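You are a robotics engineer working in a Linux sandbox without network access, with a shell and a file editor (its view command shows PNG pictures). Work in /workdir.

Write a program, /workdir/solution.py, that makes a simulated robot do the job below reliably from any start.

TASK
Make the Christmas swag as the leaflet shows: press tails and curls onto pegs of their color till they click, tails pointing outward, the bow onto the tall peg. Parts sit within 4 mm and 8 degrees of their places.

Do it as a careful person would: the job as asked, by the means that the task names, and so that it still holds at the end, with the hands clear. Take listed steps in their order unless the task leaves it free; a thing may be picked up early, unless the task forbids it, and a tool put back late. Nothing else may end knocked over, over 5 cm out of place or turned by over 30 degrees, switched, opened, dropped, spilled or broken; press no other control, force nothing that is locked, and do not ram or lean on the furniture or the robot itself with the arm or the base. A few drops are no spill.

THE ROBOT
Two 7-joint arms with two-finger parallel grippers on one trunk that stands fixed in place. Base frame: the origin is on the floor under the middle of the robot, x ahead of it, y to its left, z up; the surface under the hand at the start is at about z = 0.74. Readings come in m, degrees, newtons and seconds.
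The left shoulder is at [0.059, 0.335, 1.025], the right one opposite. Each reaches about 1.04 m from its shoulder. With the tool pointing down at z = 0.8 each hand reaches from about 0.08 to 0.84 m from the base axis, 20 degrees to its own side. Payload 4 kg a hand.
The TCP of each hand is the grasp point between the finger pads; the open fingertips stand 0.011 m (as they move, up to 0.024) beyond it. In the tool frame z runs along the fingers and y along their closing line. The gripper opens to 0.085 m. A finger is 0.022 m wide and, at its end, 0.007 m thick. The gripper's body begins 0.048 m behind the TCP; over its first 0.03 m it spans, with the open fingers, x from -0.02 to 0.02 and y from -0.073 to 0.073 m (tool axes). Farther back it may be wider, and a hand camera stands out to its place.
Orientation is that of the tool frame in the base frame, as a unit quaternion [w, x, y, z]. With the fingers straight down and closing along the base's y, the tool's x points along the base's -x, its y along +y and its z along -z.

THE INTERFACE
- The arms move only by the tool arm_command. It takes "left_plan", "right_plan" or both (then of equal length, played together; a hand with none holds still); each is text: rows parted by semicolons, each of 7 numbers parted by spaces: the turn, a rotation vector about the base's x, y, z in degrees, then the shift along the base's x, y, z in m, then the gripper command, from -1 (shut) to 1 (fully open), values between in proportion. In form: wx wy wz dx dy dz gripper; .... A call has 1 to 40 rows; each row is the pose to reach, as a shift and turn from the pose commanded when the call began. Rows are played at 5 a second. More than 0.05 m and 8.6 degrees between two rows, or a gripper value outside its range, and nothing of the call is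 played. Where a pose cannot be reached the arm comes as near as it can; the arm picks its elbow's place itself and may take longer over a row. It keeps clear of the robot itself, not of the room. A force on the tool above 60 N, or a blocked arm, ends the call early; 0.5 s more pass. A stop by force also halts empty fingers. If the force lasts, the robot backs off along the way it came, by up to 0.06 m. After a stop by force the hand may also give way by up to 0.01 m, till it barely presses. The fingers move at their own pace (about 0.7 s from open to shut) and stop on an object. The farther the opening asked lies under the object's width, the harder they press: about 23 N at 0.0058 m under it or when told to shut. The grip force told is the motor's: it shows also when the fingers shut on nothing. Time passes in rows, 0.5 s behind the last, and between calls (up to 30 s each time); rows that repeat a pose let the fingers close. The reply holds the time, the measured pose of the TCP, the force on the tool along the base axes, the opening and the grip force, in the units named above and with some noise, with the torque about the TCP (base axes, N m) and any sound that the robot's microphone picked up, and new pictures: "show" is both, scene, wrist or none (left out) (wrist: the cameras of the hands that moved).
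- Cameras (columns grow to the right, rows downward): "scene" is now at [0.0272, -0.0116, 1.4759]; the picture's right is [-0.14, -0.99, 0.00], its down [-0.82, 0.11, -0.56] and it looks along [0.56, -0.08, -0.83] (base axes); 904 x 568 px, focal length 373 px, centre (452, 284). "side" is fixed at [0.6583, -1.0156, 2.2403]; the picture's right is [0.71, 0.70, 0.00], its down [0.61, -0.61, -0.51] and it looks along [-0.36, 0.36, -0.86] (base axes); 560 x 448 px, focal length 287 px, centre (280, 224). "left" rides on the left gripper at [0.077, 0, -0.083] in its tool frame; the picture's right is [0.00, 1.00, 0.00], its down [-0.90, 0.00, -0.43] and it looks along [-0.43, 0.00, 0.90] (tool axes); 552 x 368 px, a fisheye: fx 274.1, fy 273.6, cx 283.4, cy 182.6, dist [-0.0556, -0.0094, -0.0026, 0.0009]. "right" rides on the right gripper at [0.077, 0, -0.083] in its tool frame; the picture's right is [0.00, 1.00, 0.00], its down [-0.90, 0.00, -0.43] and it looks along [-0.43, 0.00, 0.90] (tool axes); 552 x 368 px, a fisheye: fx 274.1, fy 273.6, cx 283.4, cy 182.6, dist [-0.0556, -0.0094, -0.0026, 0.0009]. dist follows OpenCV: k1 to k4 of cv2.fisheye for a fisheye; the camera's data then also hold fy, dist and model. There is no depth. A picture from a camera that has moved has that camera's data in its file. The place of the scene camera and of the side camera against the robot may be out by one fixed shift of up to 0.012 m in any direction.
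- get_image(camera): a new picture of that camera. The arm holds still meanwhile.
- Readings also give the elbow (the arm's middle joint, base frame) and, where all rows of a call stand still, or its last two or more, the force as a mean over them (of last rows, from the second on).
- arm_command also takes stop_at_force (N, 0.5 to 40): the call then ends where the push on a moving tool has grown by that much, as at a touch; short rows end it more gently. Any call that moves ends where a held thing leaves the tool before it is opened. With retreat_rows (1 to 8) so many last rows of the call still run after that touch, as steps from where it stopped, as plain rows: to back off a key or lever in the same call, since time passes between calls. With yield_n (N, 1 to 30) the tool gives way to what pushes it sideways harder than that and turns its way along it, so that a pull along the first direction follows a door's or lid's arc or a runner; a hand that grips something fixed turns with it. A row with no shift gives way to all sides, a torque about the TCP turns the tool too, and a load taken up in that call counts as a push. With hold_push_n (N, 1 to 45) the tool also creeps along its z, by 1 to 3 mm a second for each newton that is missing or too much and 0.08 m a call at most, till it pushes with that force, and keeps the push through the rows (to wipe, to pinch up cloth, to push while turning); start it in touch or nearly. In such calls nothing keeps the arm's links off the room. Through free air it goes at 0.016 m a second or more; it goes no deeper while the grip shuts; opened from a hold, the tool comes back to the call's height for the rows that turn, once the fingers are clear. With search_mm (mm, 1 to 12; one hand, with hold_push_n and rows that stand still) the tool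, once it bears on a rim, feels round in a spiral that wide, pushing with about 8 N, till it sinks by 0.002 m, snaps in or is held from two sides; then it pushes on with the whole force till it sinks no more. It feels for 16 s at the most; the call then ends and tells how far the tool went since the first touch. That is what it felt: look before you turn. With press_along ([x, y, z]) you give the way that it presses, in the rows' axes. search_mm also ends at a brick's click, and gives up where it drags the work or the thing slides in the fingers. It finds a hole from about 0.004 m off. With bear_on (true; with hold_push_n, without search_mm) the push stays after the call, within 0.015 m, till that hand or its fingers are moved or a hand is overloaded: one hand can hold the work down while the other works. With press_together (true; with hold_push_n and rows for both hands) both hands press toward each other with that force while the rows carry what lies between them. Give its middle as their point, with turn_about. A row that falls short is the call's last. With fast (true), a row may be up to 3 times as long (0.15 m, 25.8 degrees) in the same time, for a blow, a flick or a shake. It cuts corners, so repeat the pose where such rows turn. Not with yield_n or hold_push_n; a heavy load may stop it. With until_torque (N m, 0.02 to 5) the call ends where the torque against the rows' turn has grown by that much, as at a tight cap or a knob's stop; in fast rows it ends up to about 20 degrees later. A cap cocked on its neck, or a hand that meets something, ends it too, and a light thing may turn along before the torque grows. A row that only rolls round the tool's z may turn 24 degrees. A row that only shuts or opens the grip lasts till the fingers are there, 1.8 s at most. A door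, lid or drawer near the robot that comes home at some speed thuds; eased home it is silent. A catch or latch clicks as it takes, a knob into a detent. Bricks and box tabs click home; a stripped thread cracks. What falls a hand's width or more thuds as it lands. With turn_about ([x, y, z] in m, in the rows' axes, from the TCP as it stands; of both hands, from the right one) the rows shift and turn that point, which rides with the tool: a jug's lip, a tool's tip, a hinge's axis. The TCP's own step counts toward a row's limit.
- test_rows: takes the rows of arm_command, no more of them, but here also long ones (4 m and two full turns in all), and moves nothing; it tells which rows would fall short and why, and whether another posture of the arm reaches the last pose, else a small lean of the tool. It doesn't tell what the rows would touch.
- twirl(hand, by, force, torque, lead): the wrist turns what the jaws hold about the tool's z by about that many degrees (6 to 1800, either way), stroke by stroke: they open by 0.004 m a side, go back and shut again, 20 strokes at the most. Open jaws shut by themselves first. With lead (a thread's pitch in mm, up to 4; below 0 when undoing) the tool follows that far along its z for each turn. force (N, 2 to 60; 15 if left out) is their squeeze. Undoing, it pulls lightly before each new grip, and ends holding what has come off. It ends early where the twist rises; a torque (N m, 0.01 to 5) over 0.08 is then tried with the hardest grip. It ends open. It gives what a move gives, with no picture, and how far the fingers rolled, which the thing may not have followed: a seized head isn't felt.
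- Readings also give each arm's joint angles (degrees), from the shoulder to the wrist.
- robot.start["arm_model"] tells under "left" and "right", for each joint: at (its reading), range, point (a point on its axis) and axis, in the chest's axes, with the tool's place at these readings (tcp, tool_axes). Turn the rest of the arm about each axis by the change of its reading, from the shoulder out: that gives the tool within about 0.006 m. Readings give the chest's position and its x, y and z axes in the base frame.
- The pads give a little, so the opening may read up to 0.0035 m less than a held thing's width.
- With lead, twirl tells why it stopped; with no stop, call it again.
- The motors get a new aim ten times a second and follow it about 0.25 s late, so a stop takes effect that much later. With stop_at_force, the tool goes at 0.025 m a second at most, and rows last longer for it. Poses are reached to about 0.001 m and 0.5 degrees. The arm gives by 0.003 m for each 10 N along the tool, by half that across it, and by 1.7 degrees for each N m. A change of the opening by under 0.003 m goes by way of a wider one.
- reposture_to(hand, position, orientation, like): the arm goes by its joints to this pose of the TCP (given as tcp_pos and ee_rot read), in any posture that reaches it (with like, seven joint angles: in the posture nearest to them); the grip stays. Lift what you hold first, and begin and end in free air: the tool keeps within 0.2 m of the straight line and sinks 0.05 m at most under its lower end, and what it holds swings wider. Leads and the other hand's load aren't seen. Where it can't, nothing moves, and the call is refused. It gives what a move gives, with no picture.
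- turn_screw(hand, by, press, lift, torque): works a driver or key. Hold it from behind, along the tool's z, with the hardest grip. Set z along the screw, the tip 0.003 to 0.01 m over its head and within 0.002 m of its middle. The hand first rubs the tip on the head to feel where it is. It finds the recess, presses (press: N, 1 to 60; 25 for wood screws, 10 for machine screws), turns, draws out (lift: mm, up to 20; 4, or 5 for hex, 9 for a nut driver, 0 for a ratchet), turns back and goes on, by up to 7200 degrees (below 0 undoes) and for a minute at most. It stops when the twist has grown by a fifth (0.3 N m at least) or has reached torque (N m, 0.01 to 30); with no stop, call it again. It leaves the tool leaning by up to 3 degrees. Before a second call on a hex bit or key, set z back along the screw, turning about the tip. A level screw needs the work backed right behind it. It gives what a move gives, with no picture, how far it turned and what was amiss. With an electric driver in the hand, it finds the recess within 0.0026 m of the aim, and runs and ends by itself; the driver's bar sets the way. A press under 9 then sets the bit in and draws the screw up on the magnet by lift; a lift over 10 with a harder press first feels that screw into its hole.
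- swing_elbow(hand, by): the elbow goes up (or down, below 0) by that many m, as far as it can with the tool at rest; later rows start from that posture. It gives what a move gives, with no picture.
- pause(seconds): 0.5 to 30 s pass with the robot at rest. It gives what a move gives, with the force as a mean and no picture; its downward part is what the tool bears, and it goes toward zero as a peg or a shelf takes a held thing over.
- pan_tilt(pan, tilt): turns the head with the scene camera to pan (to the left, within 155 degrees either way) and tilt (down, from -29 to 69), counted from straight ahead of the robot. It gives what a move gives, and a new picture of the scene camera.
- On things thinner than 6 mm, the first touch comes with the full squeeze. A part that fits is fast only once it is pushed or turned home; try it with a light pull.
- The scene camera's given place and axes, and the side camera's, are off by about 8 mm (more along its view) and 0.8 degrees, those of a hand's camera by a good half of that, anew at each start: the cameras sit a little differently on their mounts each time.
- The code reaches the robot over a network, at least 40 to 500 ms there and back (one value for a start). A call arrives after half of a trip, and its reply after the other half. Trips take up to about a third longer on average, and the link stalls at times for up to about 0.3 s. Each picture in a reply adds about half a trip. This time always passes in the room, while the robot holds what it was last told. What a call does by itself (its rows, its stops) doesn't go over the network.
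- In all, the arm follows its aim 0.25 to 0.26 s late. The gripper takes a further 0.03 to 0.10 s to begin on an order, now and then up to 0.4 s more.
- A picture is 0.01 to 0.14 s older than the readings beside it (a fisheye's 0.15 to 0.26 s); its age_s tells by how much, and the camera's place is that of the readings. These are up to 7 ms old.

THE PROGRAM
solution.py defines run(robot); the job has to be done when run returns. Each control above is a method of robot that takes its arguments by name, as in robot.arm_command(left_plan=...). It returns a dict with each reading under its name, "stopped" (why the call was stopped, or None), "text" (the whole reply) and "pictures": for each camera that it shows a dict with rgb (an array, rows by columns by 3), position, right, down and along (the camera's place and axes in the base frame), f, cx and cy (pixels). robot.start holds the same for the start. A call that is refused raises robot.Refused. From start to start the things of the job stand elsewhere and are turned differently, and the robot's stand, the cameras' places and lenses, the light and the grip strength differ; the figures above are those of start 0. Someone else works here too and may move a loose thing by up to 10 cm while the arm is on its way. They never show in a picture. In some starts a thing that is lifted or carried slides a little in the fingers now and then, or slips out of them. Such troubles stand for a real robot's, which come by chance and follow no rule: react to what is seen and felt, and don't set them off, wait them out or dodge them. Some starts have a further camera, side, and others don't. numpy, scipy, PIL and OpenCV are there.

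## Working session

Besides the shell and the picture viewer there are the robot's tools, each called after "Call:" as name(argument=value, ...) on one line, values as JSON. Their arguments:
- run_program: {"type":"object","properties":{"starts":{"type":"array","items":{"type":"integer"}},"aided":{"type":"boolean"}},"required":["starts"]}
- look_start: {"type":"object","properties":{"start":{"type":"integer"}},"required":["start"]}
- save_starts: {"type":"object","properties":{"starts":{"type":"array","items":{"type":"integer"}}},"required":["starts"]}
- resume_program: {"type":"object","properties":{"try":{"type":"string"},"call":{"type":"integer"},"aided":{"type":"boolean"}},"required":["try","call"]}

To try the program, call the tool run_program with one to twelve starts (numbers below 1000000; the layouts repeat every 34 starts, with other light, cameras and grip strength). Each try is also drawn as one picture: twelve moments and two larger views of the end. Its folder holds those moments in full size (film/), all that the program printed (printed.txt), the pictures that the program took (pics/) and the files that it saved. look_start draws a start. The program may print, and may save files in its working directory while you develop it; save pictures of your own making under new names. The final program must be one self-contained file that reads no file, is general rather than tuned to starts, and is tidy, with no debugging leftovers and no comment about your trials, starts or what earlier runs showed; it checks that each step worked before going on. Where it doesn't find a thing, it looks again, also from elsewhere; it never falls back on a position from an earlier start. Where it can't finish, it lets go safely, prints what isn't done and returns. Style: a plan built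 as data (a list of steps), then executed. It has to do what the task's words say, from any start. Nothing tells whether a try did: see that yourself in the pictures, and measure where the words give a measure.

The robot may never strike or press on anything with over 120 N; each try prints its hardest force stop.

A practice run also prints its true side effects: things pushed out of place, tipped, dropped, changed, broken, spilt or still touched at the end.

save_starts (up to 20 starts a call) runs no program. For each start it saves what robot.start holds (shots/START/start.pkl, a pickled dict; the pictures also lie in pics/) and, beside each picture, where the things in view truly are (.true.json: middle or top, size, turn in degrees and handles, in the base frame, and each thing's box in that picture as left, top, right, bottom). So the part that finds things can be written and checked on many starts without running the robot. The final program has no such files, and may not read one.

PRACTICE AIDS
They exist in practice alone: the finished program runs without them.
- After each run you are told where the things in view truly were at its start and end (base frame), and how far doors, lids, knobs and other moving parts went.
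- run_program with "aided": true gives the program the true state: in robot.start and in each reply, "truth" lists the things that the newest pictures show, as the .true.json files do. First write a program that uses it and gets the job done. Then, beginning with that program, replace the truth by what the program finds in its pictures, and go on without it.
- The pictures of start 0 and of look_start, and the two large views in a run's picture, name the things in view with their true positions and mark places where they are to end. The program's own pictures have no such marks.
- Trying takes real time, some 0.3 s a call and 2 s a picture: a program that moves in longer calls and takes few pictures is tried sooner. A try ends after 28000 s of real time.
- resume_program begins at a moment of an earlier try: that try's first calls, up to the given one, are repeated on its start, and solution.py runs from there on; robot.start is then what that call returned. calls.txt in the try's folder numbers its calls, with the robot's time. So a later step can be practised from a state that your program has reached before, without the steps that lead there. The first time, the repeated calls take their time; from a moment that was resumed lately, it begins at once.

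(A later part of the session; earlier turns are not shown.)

View /workdir/v/e.png

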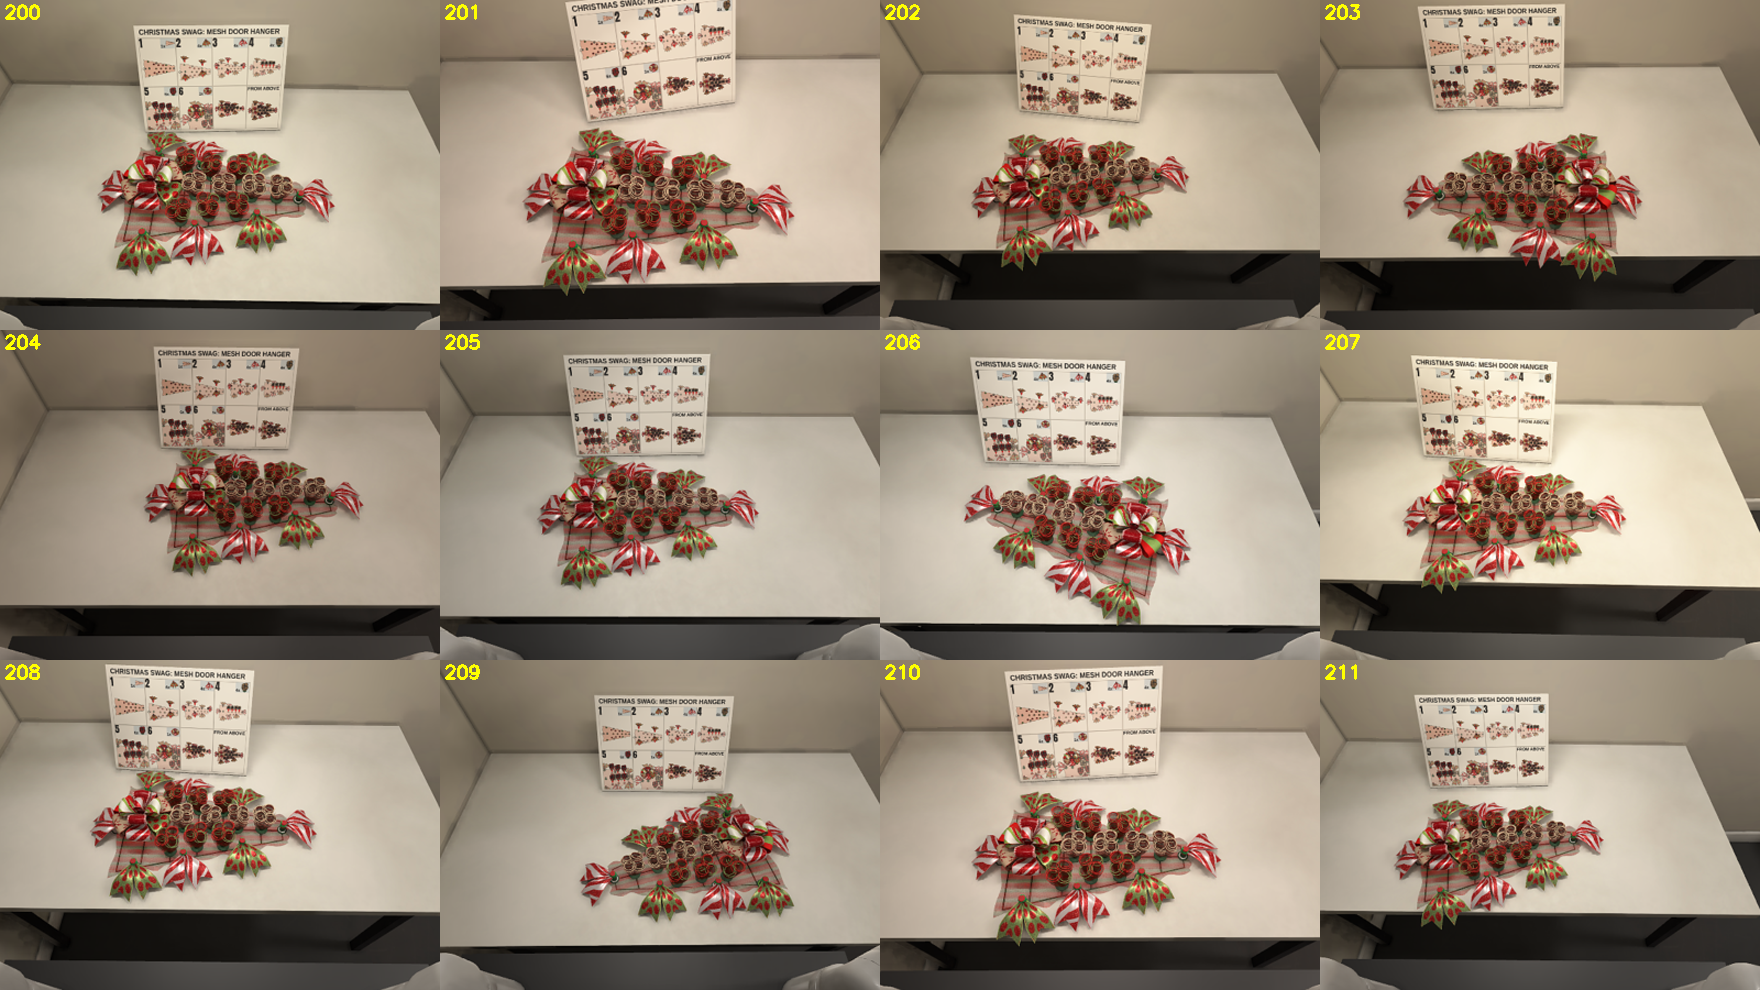

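View /workdir/v/a.png

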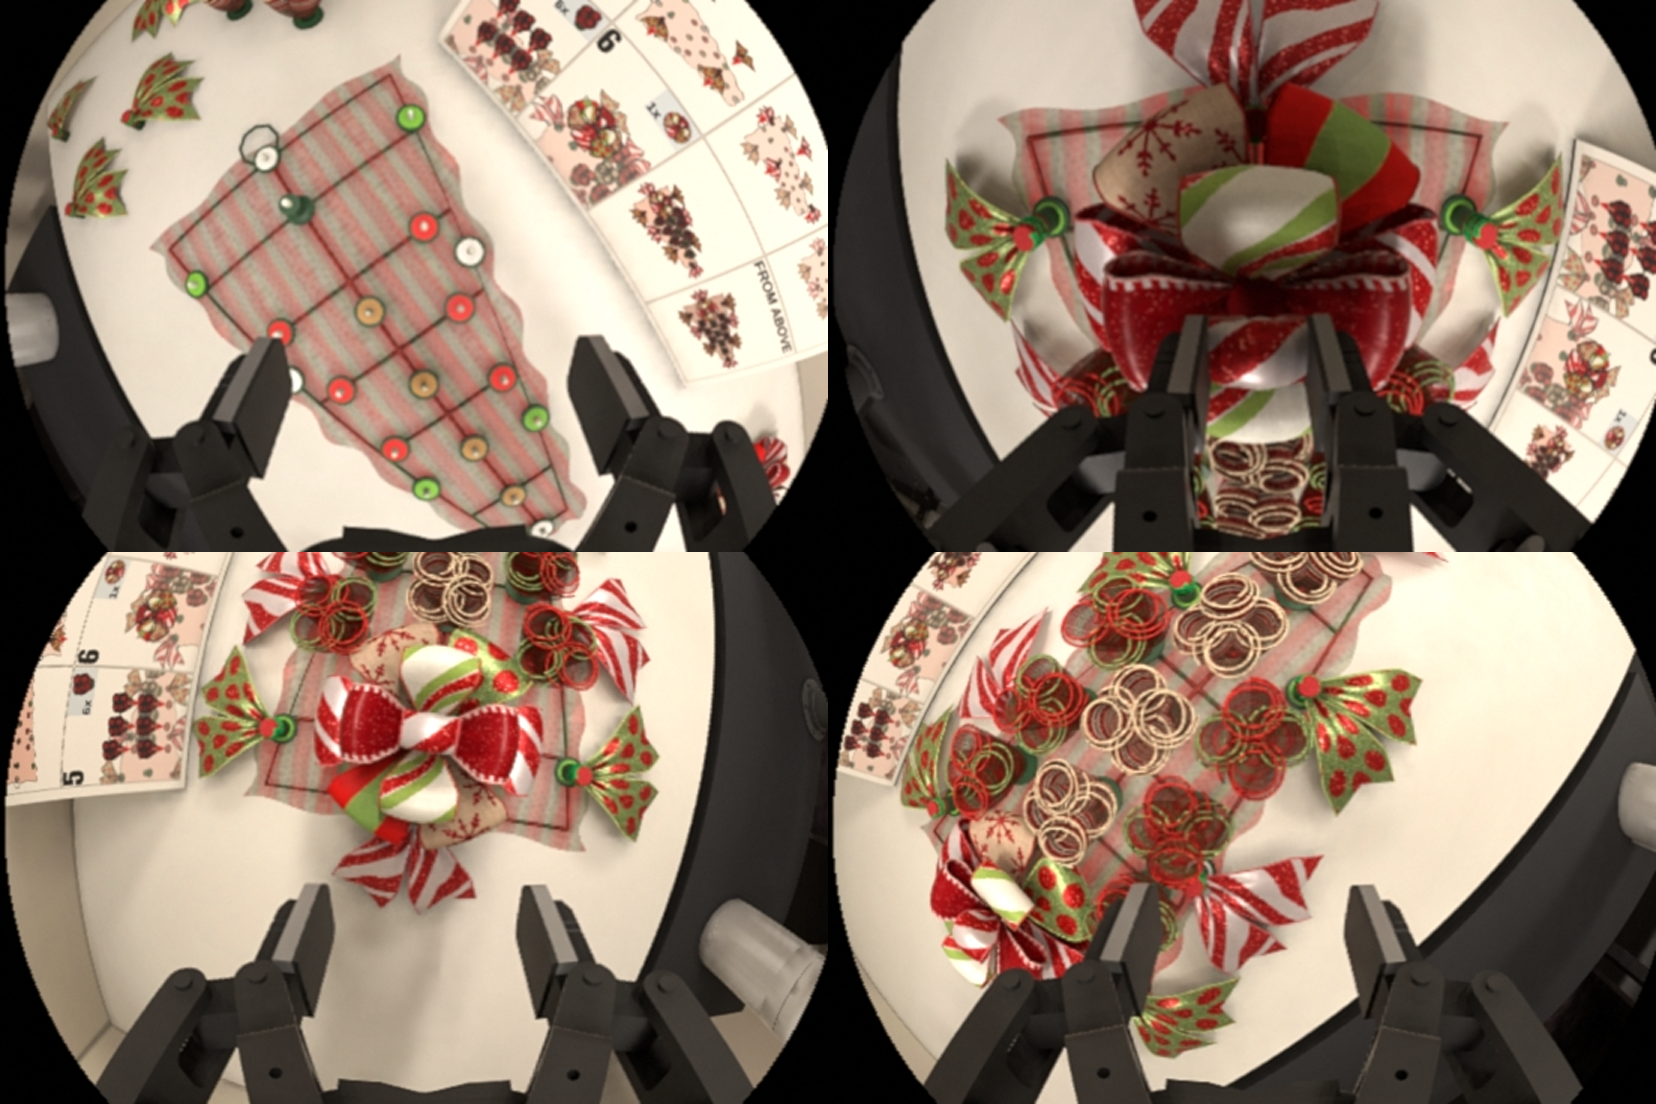

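```bash
cd /workdir && ls -la && wc -l solution.py && md5sum solution.py && grep -n -i -E "truth|open\(|pickle|np\.load|imread|imwrite|debug" solution.py | head -20; cat build.sh; cat endv.py
```

```text
total 17188
drwxr-xr-x  21 agent agent    4096 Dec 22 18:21 .
drwxr-xr-x  22 root  root     4096 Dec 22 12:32 ..
-rw-r--r--   1 agent agent    3512 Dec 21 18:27 ba.py
-rwxr-xr-x   1 agent agent     405 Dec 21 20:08 build.sh
-rw-r--r--   1 agent agent     762 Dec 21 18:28 cal0.pkl
-rw-r--r--   1 agent agent     357 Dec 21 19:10 cal10.pkl
-rw-r--r--   1 agent agent    1837 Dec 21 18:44 cal2.py
-rw-r--r--   1 agent agent    1061 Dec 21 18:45 cal8.pkl
-rw-r--r--   1 agent agent     513 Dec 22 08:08 ck.py
-rw-r--r--   1 agent agent    1679 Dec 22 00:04 cm.py
-rw-r--r--   1 agent agent    1194 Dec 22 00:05 cm2.py
-rw-r--r--   1 agent agent    1696 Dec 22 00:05 cm3.py
-rw-r--r--   1 agent agent    3201 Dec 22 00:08 cm4.py
-rw-r--r--   1 agent agent     480 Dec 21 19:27 curlq.npy
-rwxr-xr-x   1 agent agent     239 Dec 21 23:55 d.sh
-rw-r--r--   1 agent agent   43900 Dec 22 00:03 dist.pkl
-rw-r--r--   1 agent agent     371 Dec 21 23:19 ed.py
-rw-r--r--   1 agent agent   82323 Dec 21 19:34 elbow.pkl
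-rw-r--r--   1 agent agent     498 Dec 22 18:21 endv.py
-rw-r--r--   1 agent agent    1743 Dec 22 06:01 er.py
drwxr-xr-x   2 agent agent    4096 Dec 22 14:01 ex
-rw-r--r--   1 agent agent     924 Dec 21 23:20 fake.py
-rw-r--r--   1 agent agent    2285 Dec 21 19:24 fitcurl.py
-rw-r--r--   1 agent agent    1680 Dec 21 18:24 geo.py
-rw-r--r--   1 agent agent     393 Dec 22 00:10 gs.py
-rw-r--r--   1 agent agent  234699 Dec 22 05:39 holds.pkl
-rw-r--r--   1 agent agent     778 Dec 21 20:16 jl.py
-rw-r--r--   1 agent agent    1386 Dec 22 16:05 lg.py
-rw-r--r--   1 agent agent     846 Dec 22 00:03 ly.py
-rw-r--r--   1 agent agent     864 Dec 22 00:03 ly2.py
-rw-r--r--   1 agent agent 7642674 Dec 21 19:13 maps.pkl
-rw-r--r--   1 agent agent    3701 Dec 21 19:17 mkascii.py
-rw-r--r--   1 agent agent    2502 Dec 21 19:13 mkmaps.py
-rw-r--r--   1 agent agent    1985 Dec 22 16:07 mkrs.py
-rw-r--r--   1 agent agent     865 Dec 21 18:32 mont.py
-rw-r--r--   1 agent agent     794 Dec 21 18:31 ov.py
-rw-r--r--   1 agent agent     859 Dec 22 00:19 pf.py
drwxr-xr-x   2 agent agent    4096 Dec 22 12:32 pics
-rw-r--r--   1 agent agent    1284 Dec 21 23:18 prof.py
-rw-r--r--   1 agent agent     699 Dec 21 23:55 pv.py
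-rw-r--r--   1 agent agent  349338 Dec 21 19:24 rows.pkl
drwxr-xr-x 152 agent agent    4096 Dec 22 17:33 runs
-rw-r--r--   1 agent agent    1265 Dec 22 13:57 s.py
-rw-r--r--   1 agent agent 1540970 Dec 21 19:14 scene1.pkl
-rw-r--r--   1 agent agent   13314 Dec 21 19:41 scenes.pkl
-rw-r--r--   1 agent agent   14039 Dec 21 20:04 scenes2.pkl
drwxr-xr-x  36 agent agent    4096 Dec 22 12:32 shots
-rw-r--r--   1 agent agent   61774 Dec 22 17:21 snaps.pkl
-rw-r--r--   1 agent agent  115715 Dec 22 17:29 solution.py
drwxr-xr-x   2 agent agent    4096 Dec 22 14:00 src
drwxr-xr-x   2 agent agent    4096 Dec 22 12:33 src_013
drwxr-xr-x   2 agent agent    4096 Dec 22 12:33 src_014
drwxr-xr-x   2 agent agent    4096 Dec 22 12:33 src_015
drwxr-xr-x   2 agent agent    4096 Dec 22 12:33 src_017
drwxr-xr-x   2 agent agent    4096 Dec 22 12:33 src_018
drwxr-xr-x   2 agent agent    4096 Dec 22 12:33 src_018b
drwxr-xr-x   2 agent agent    4096 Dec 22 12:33 src_020
drwxr-xr-x   2 agent agent    4096 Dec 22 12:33 src_021
drwxr-xr-x   2 agent agent    4096 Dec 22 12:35 src_022
drwxr-xr-x   2 agent agent    4096 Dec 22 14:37 src_025
drwxr-xr-x   2 agent agent    4096 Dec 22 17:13 src_027
drwxr-xr-x   2 agent agent    4096 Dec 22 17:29 src_028
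drwxr-xr-x   3 agent agent    4096 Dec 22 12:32 start0
-rw-r--r--   1 agent agent     957 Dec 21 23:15 sw.py
-rw-r--r--   1 agent agent 7029487 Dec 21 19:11 sweep.pkl
-rw-r--r--   1 agent agent    1800 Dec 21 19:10 sweep.py
-rw-r--r--   1 agent agent     640 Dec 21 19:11 t1.py
-rw-r--r--   1 agent agent     994 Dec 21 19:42 t10.py
-rw-r--r--   1 agent agent    1904 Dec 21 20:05 t11.py
-rw-r--r--   1 agent agent    1243 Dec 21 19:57 t12.py
-rw-r--r--   1 agent agent    1548 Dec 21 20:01 t13.py
-rw-r--r--   1 agent agent    3944 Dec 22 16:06 t14.py
-rw-r--r--   1 agent agent     822 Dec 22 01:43 t15.py
-rw-r--r--   1 agent agent     804 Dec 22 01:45 t16.py
-rw-r--r--   1 agent agent    1815 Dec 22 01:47 t17.py
-rw-r--r--   1 agent agent     747 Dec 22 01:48 t18.py
-rw-r--r--   1 agent agent     559 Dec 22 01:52 t19.py
-rw-r--r--   1 agent agent    1663 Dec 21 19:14 t2.py
-rw-r--r--   1 agent agent    1415 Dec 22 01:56 t20.py
-rw-r--r--   1 agent agent    1283 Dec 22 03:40 t21.py
-rw-r--r--   1 agent agent     595 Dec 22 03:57 t22.py
-rw-r--r--   1 agent agent     912 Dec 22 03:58 t23.py
-rw-r--r--   1 agent agent     786 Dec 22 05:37 t24.py
-rw-r--r--   1 agent agent    1086 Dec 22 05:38 t25.py
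-rw-r--r--   1 agent agent     967 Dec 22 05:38 t26.py
-rw-r--r--   1 agent agent     768 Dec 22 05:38 t27.py
-rw-r--r--   1 agent agent    2035 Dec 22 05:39 t28.py
-rw-r--r--   1 agent agent    1204 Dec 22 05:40 t29.py
-rw-r--r--   1 agent agent    1563 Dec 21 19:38 t3.py
-rw-r--r--   1 agent agent    1515 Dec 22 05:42 t30.py
-rw-r--r--   1 agent agent     959 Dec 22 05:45 t31.py
-rw-r--r--   1 agent agent     674 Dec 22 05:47 t32.py
-rw-r--r--   1 agent agent     917 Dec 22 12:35 t33.py
-rw-r--r--   1 agent agent    1055 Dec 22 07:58 t34.py
-rw-r--r--   1 agent agent    1132 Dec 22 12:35 t35.py
-rw-r--r--   1 agent agent     413 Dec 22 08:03 t36.py
-rw-r--r--   1 agent agent    1143 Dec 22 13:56 t37.py
-rw-r--r--   1 agent agent    1738 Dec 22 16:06 t38.py
-rw-r--r--   1 agent agent     464 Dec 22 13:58 t39.py
-rw-r--r--   1 agent agent    1873 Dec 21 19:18 t4.py
-rw-r--r--   1 agent agent     448 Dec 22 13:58 t40.py
-rw-r--r--   1 agent agent     612 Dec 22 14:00 t41.py
-rw-r--r--   1 agent agent     559 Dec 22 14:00 t42.py
-rw-r--r--   1 agent agent    1166 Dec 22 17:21 t43.py
-rw-r--r--   1 agent agent    1459 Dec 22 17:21 t44.py
-rw-r--r--   1 agent agent    1794 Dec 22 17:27 t45.py
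-rw-r--r--   1 agent agent    1413 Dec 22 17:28 t46.py
-rw-r--r--   1 agent agent     957 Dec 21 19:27 t5.py
-rw-r--r--   1 agent agent    1513 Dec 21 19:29 t6.py
-rw-r--r--   1 agent agent     204 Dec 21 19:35 t7.py
-rw-r--r--   1 agent agent    1280 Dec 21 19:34 t8.py
-rw-r--r--   1 agent agent    1002 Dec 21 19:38 t9.py
-rw-r--r--   1 agent agent    2662 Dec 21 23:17 th.py
-rw-r--r--   1 agent agent    2766 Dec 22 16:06 ti.py
-rw-r--r--   1 agent agent     710 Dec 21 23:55 tr.py
drwxr-xr-x   2 agent agent    4096 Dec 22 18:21 v
2291 solution.py
ec1de1615e608aed62d3712765533203  solution.py
#!/bin/bash
# ./build.sh [dev [LIMIT]]
cd /workdir/src
{ cat head.py p0_maps.py; for f in p1_shapes p2_vision p3_arms p4_world p5_job; do [ $f = p1_shapes ] && echo || { echo; echo; }; cat $f.py; done
  if [ "$1" = dev ]; then cat dev.py; echo "LIMIT = ${2:-99}"; [ -n "$3" ] && cat $3; fi; } > ../solution.py
python3 -c "import ast;ast.parse(open('/workdir/solution.py').read())" && wc -l ../solution.py
# endv.py RUN : v/e.png = end views of all starts
import sys,glob,cv2,numpy as np
ims=[]
for r in sorted(glob.glob('runs/%s_start*'%sys.argv[1])):
    im=cv2.imread(sorted(glob.glob(r+'/film/11_*.png'))[0])[50:350,120:520]
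    im=cv2.resize(im,None,fx=1.1,fy=1.1,interpolation=cv2.INTER_CUBIC);cv2.putText(im,r.split('start')[1],(4,18),0,0.6,(0,255,255),2);ims.append(im)
while len(ims)%4: ims.append(0*ims[0])
cv2.imwrite('v/e.png',np.vstack([np.hstack(ims[i:i+4]) for i in range(0,len(ims),4)]))
```

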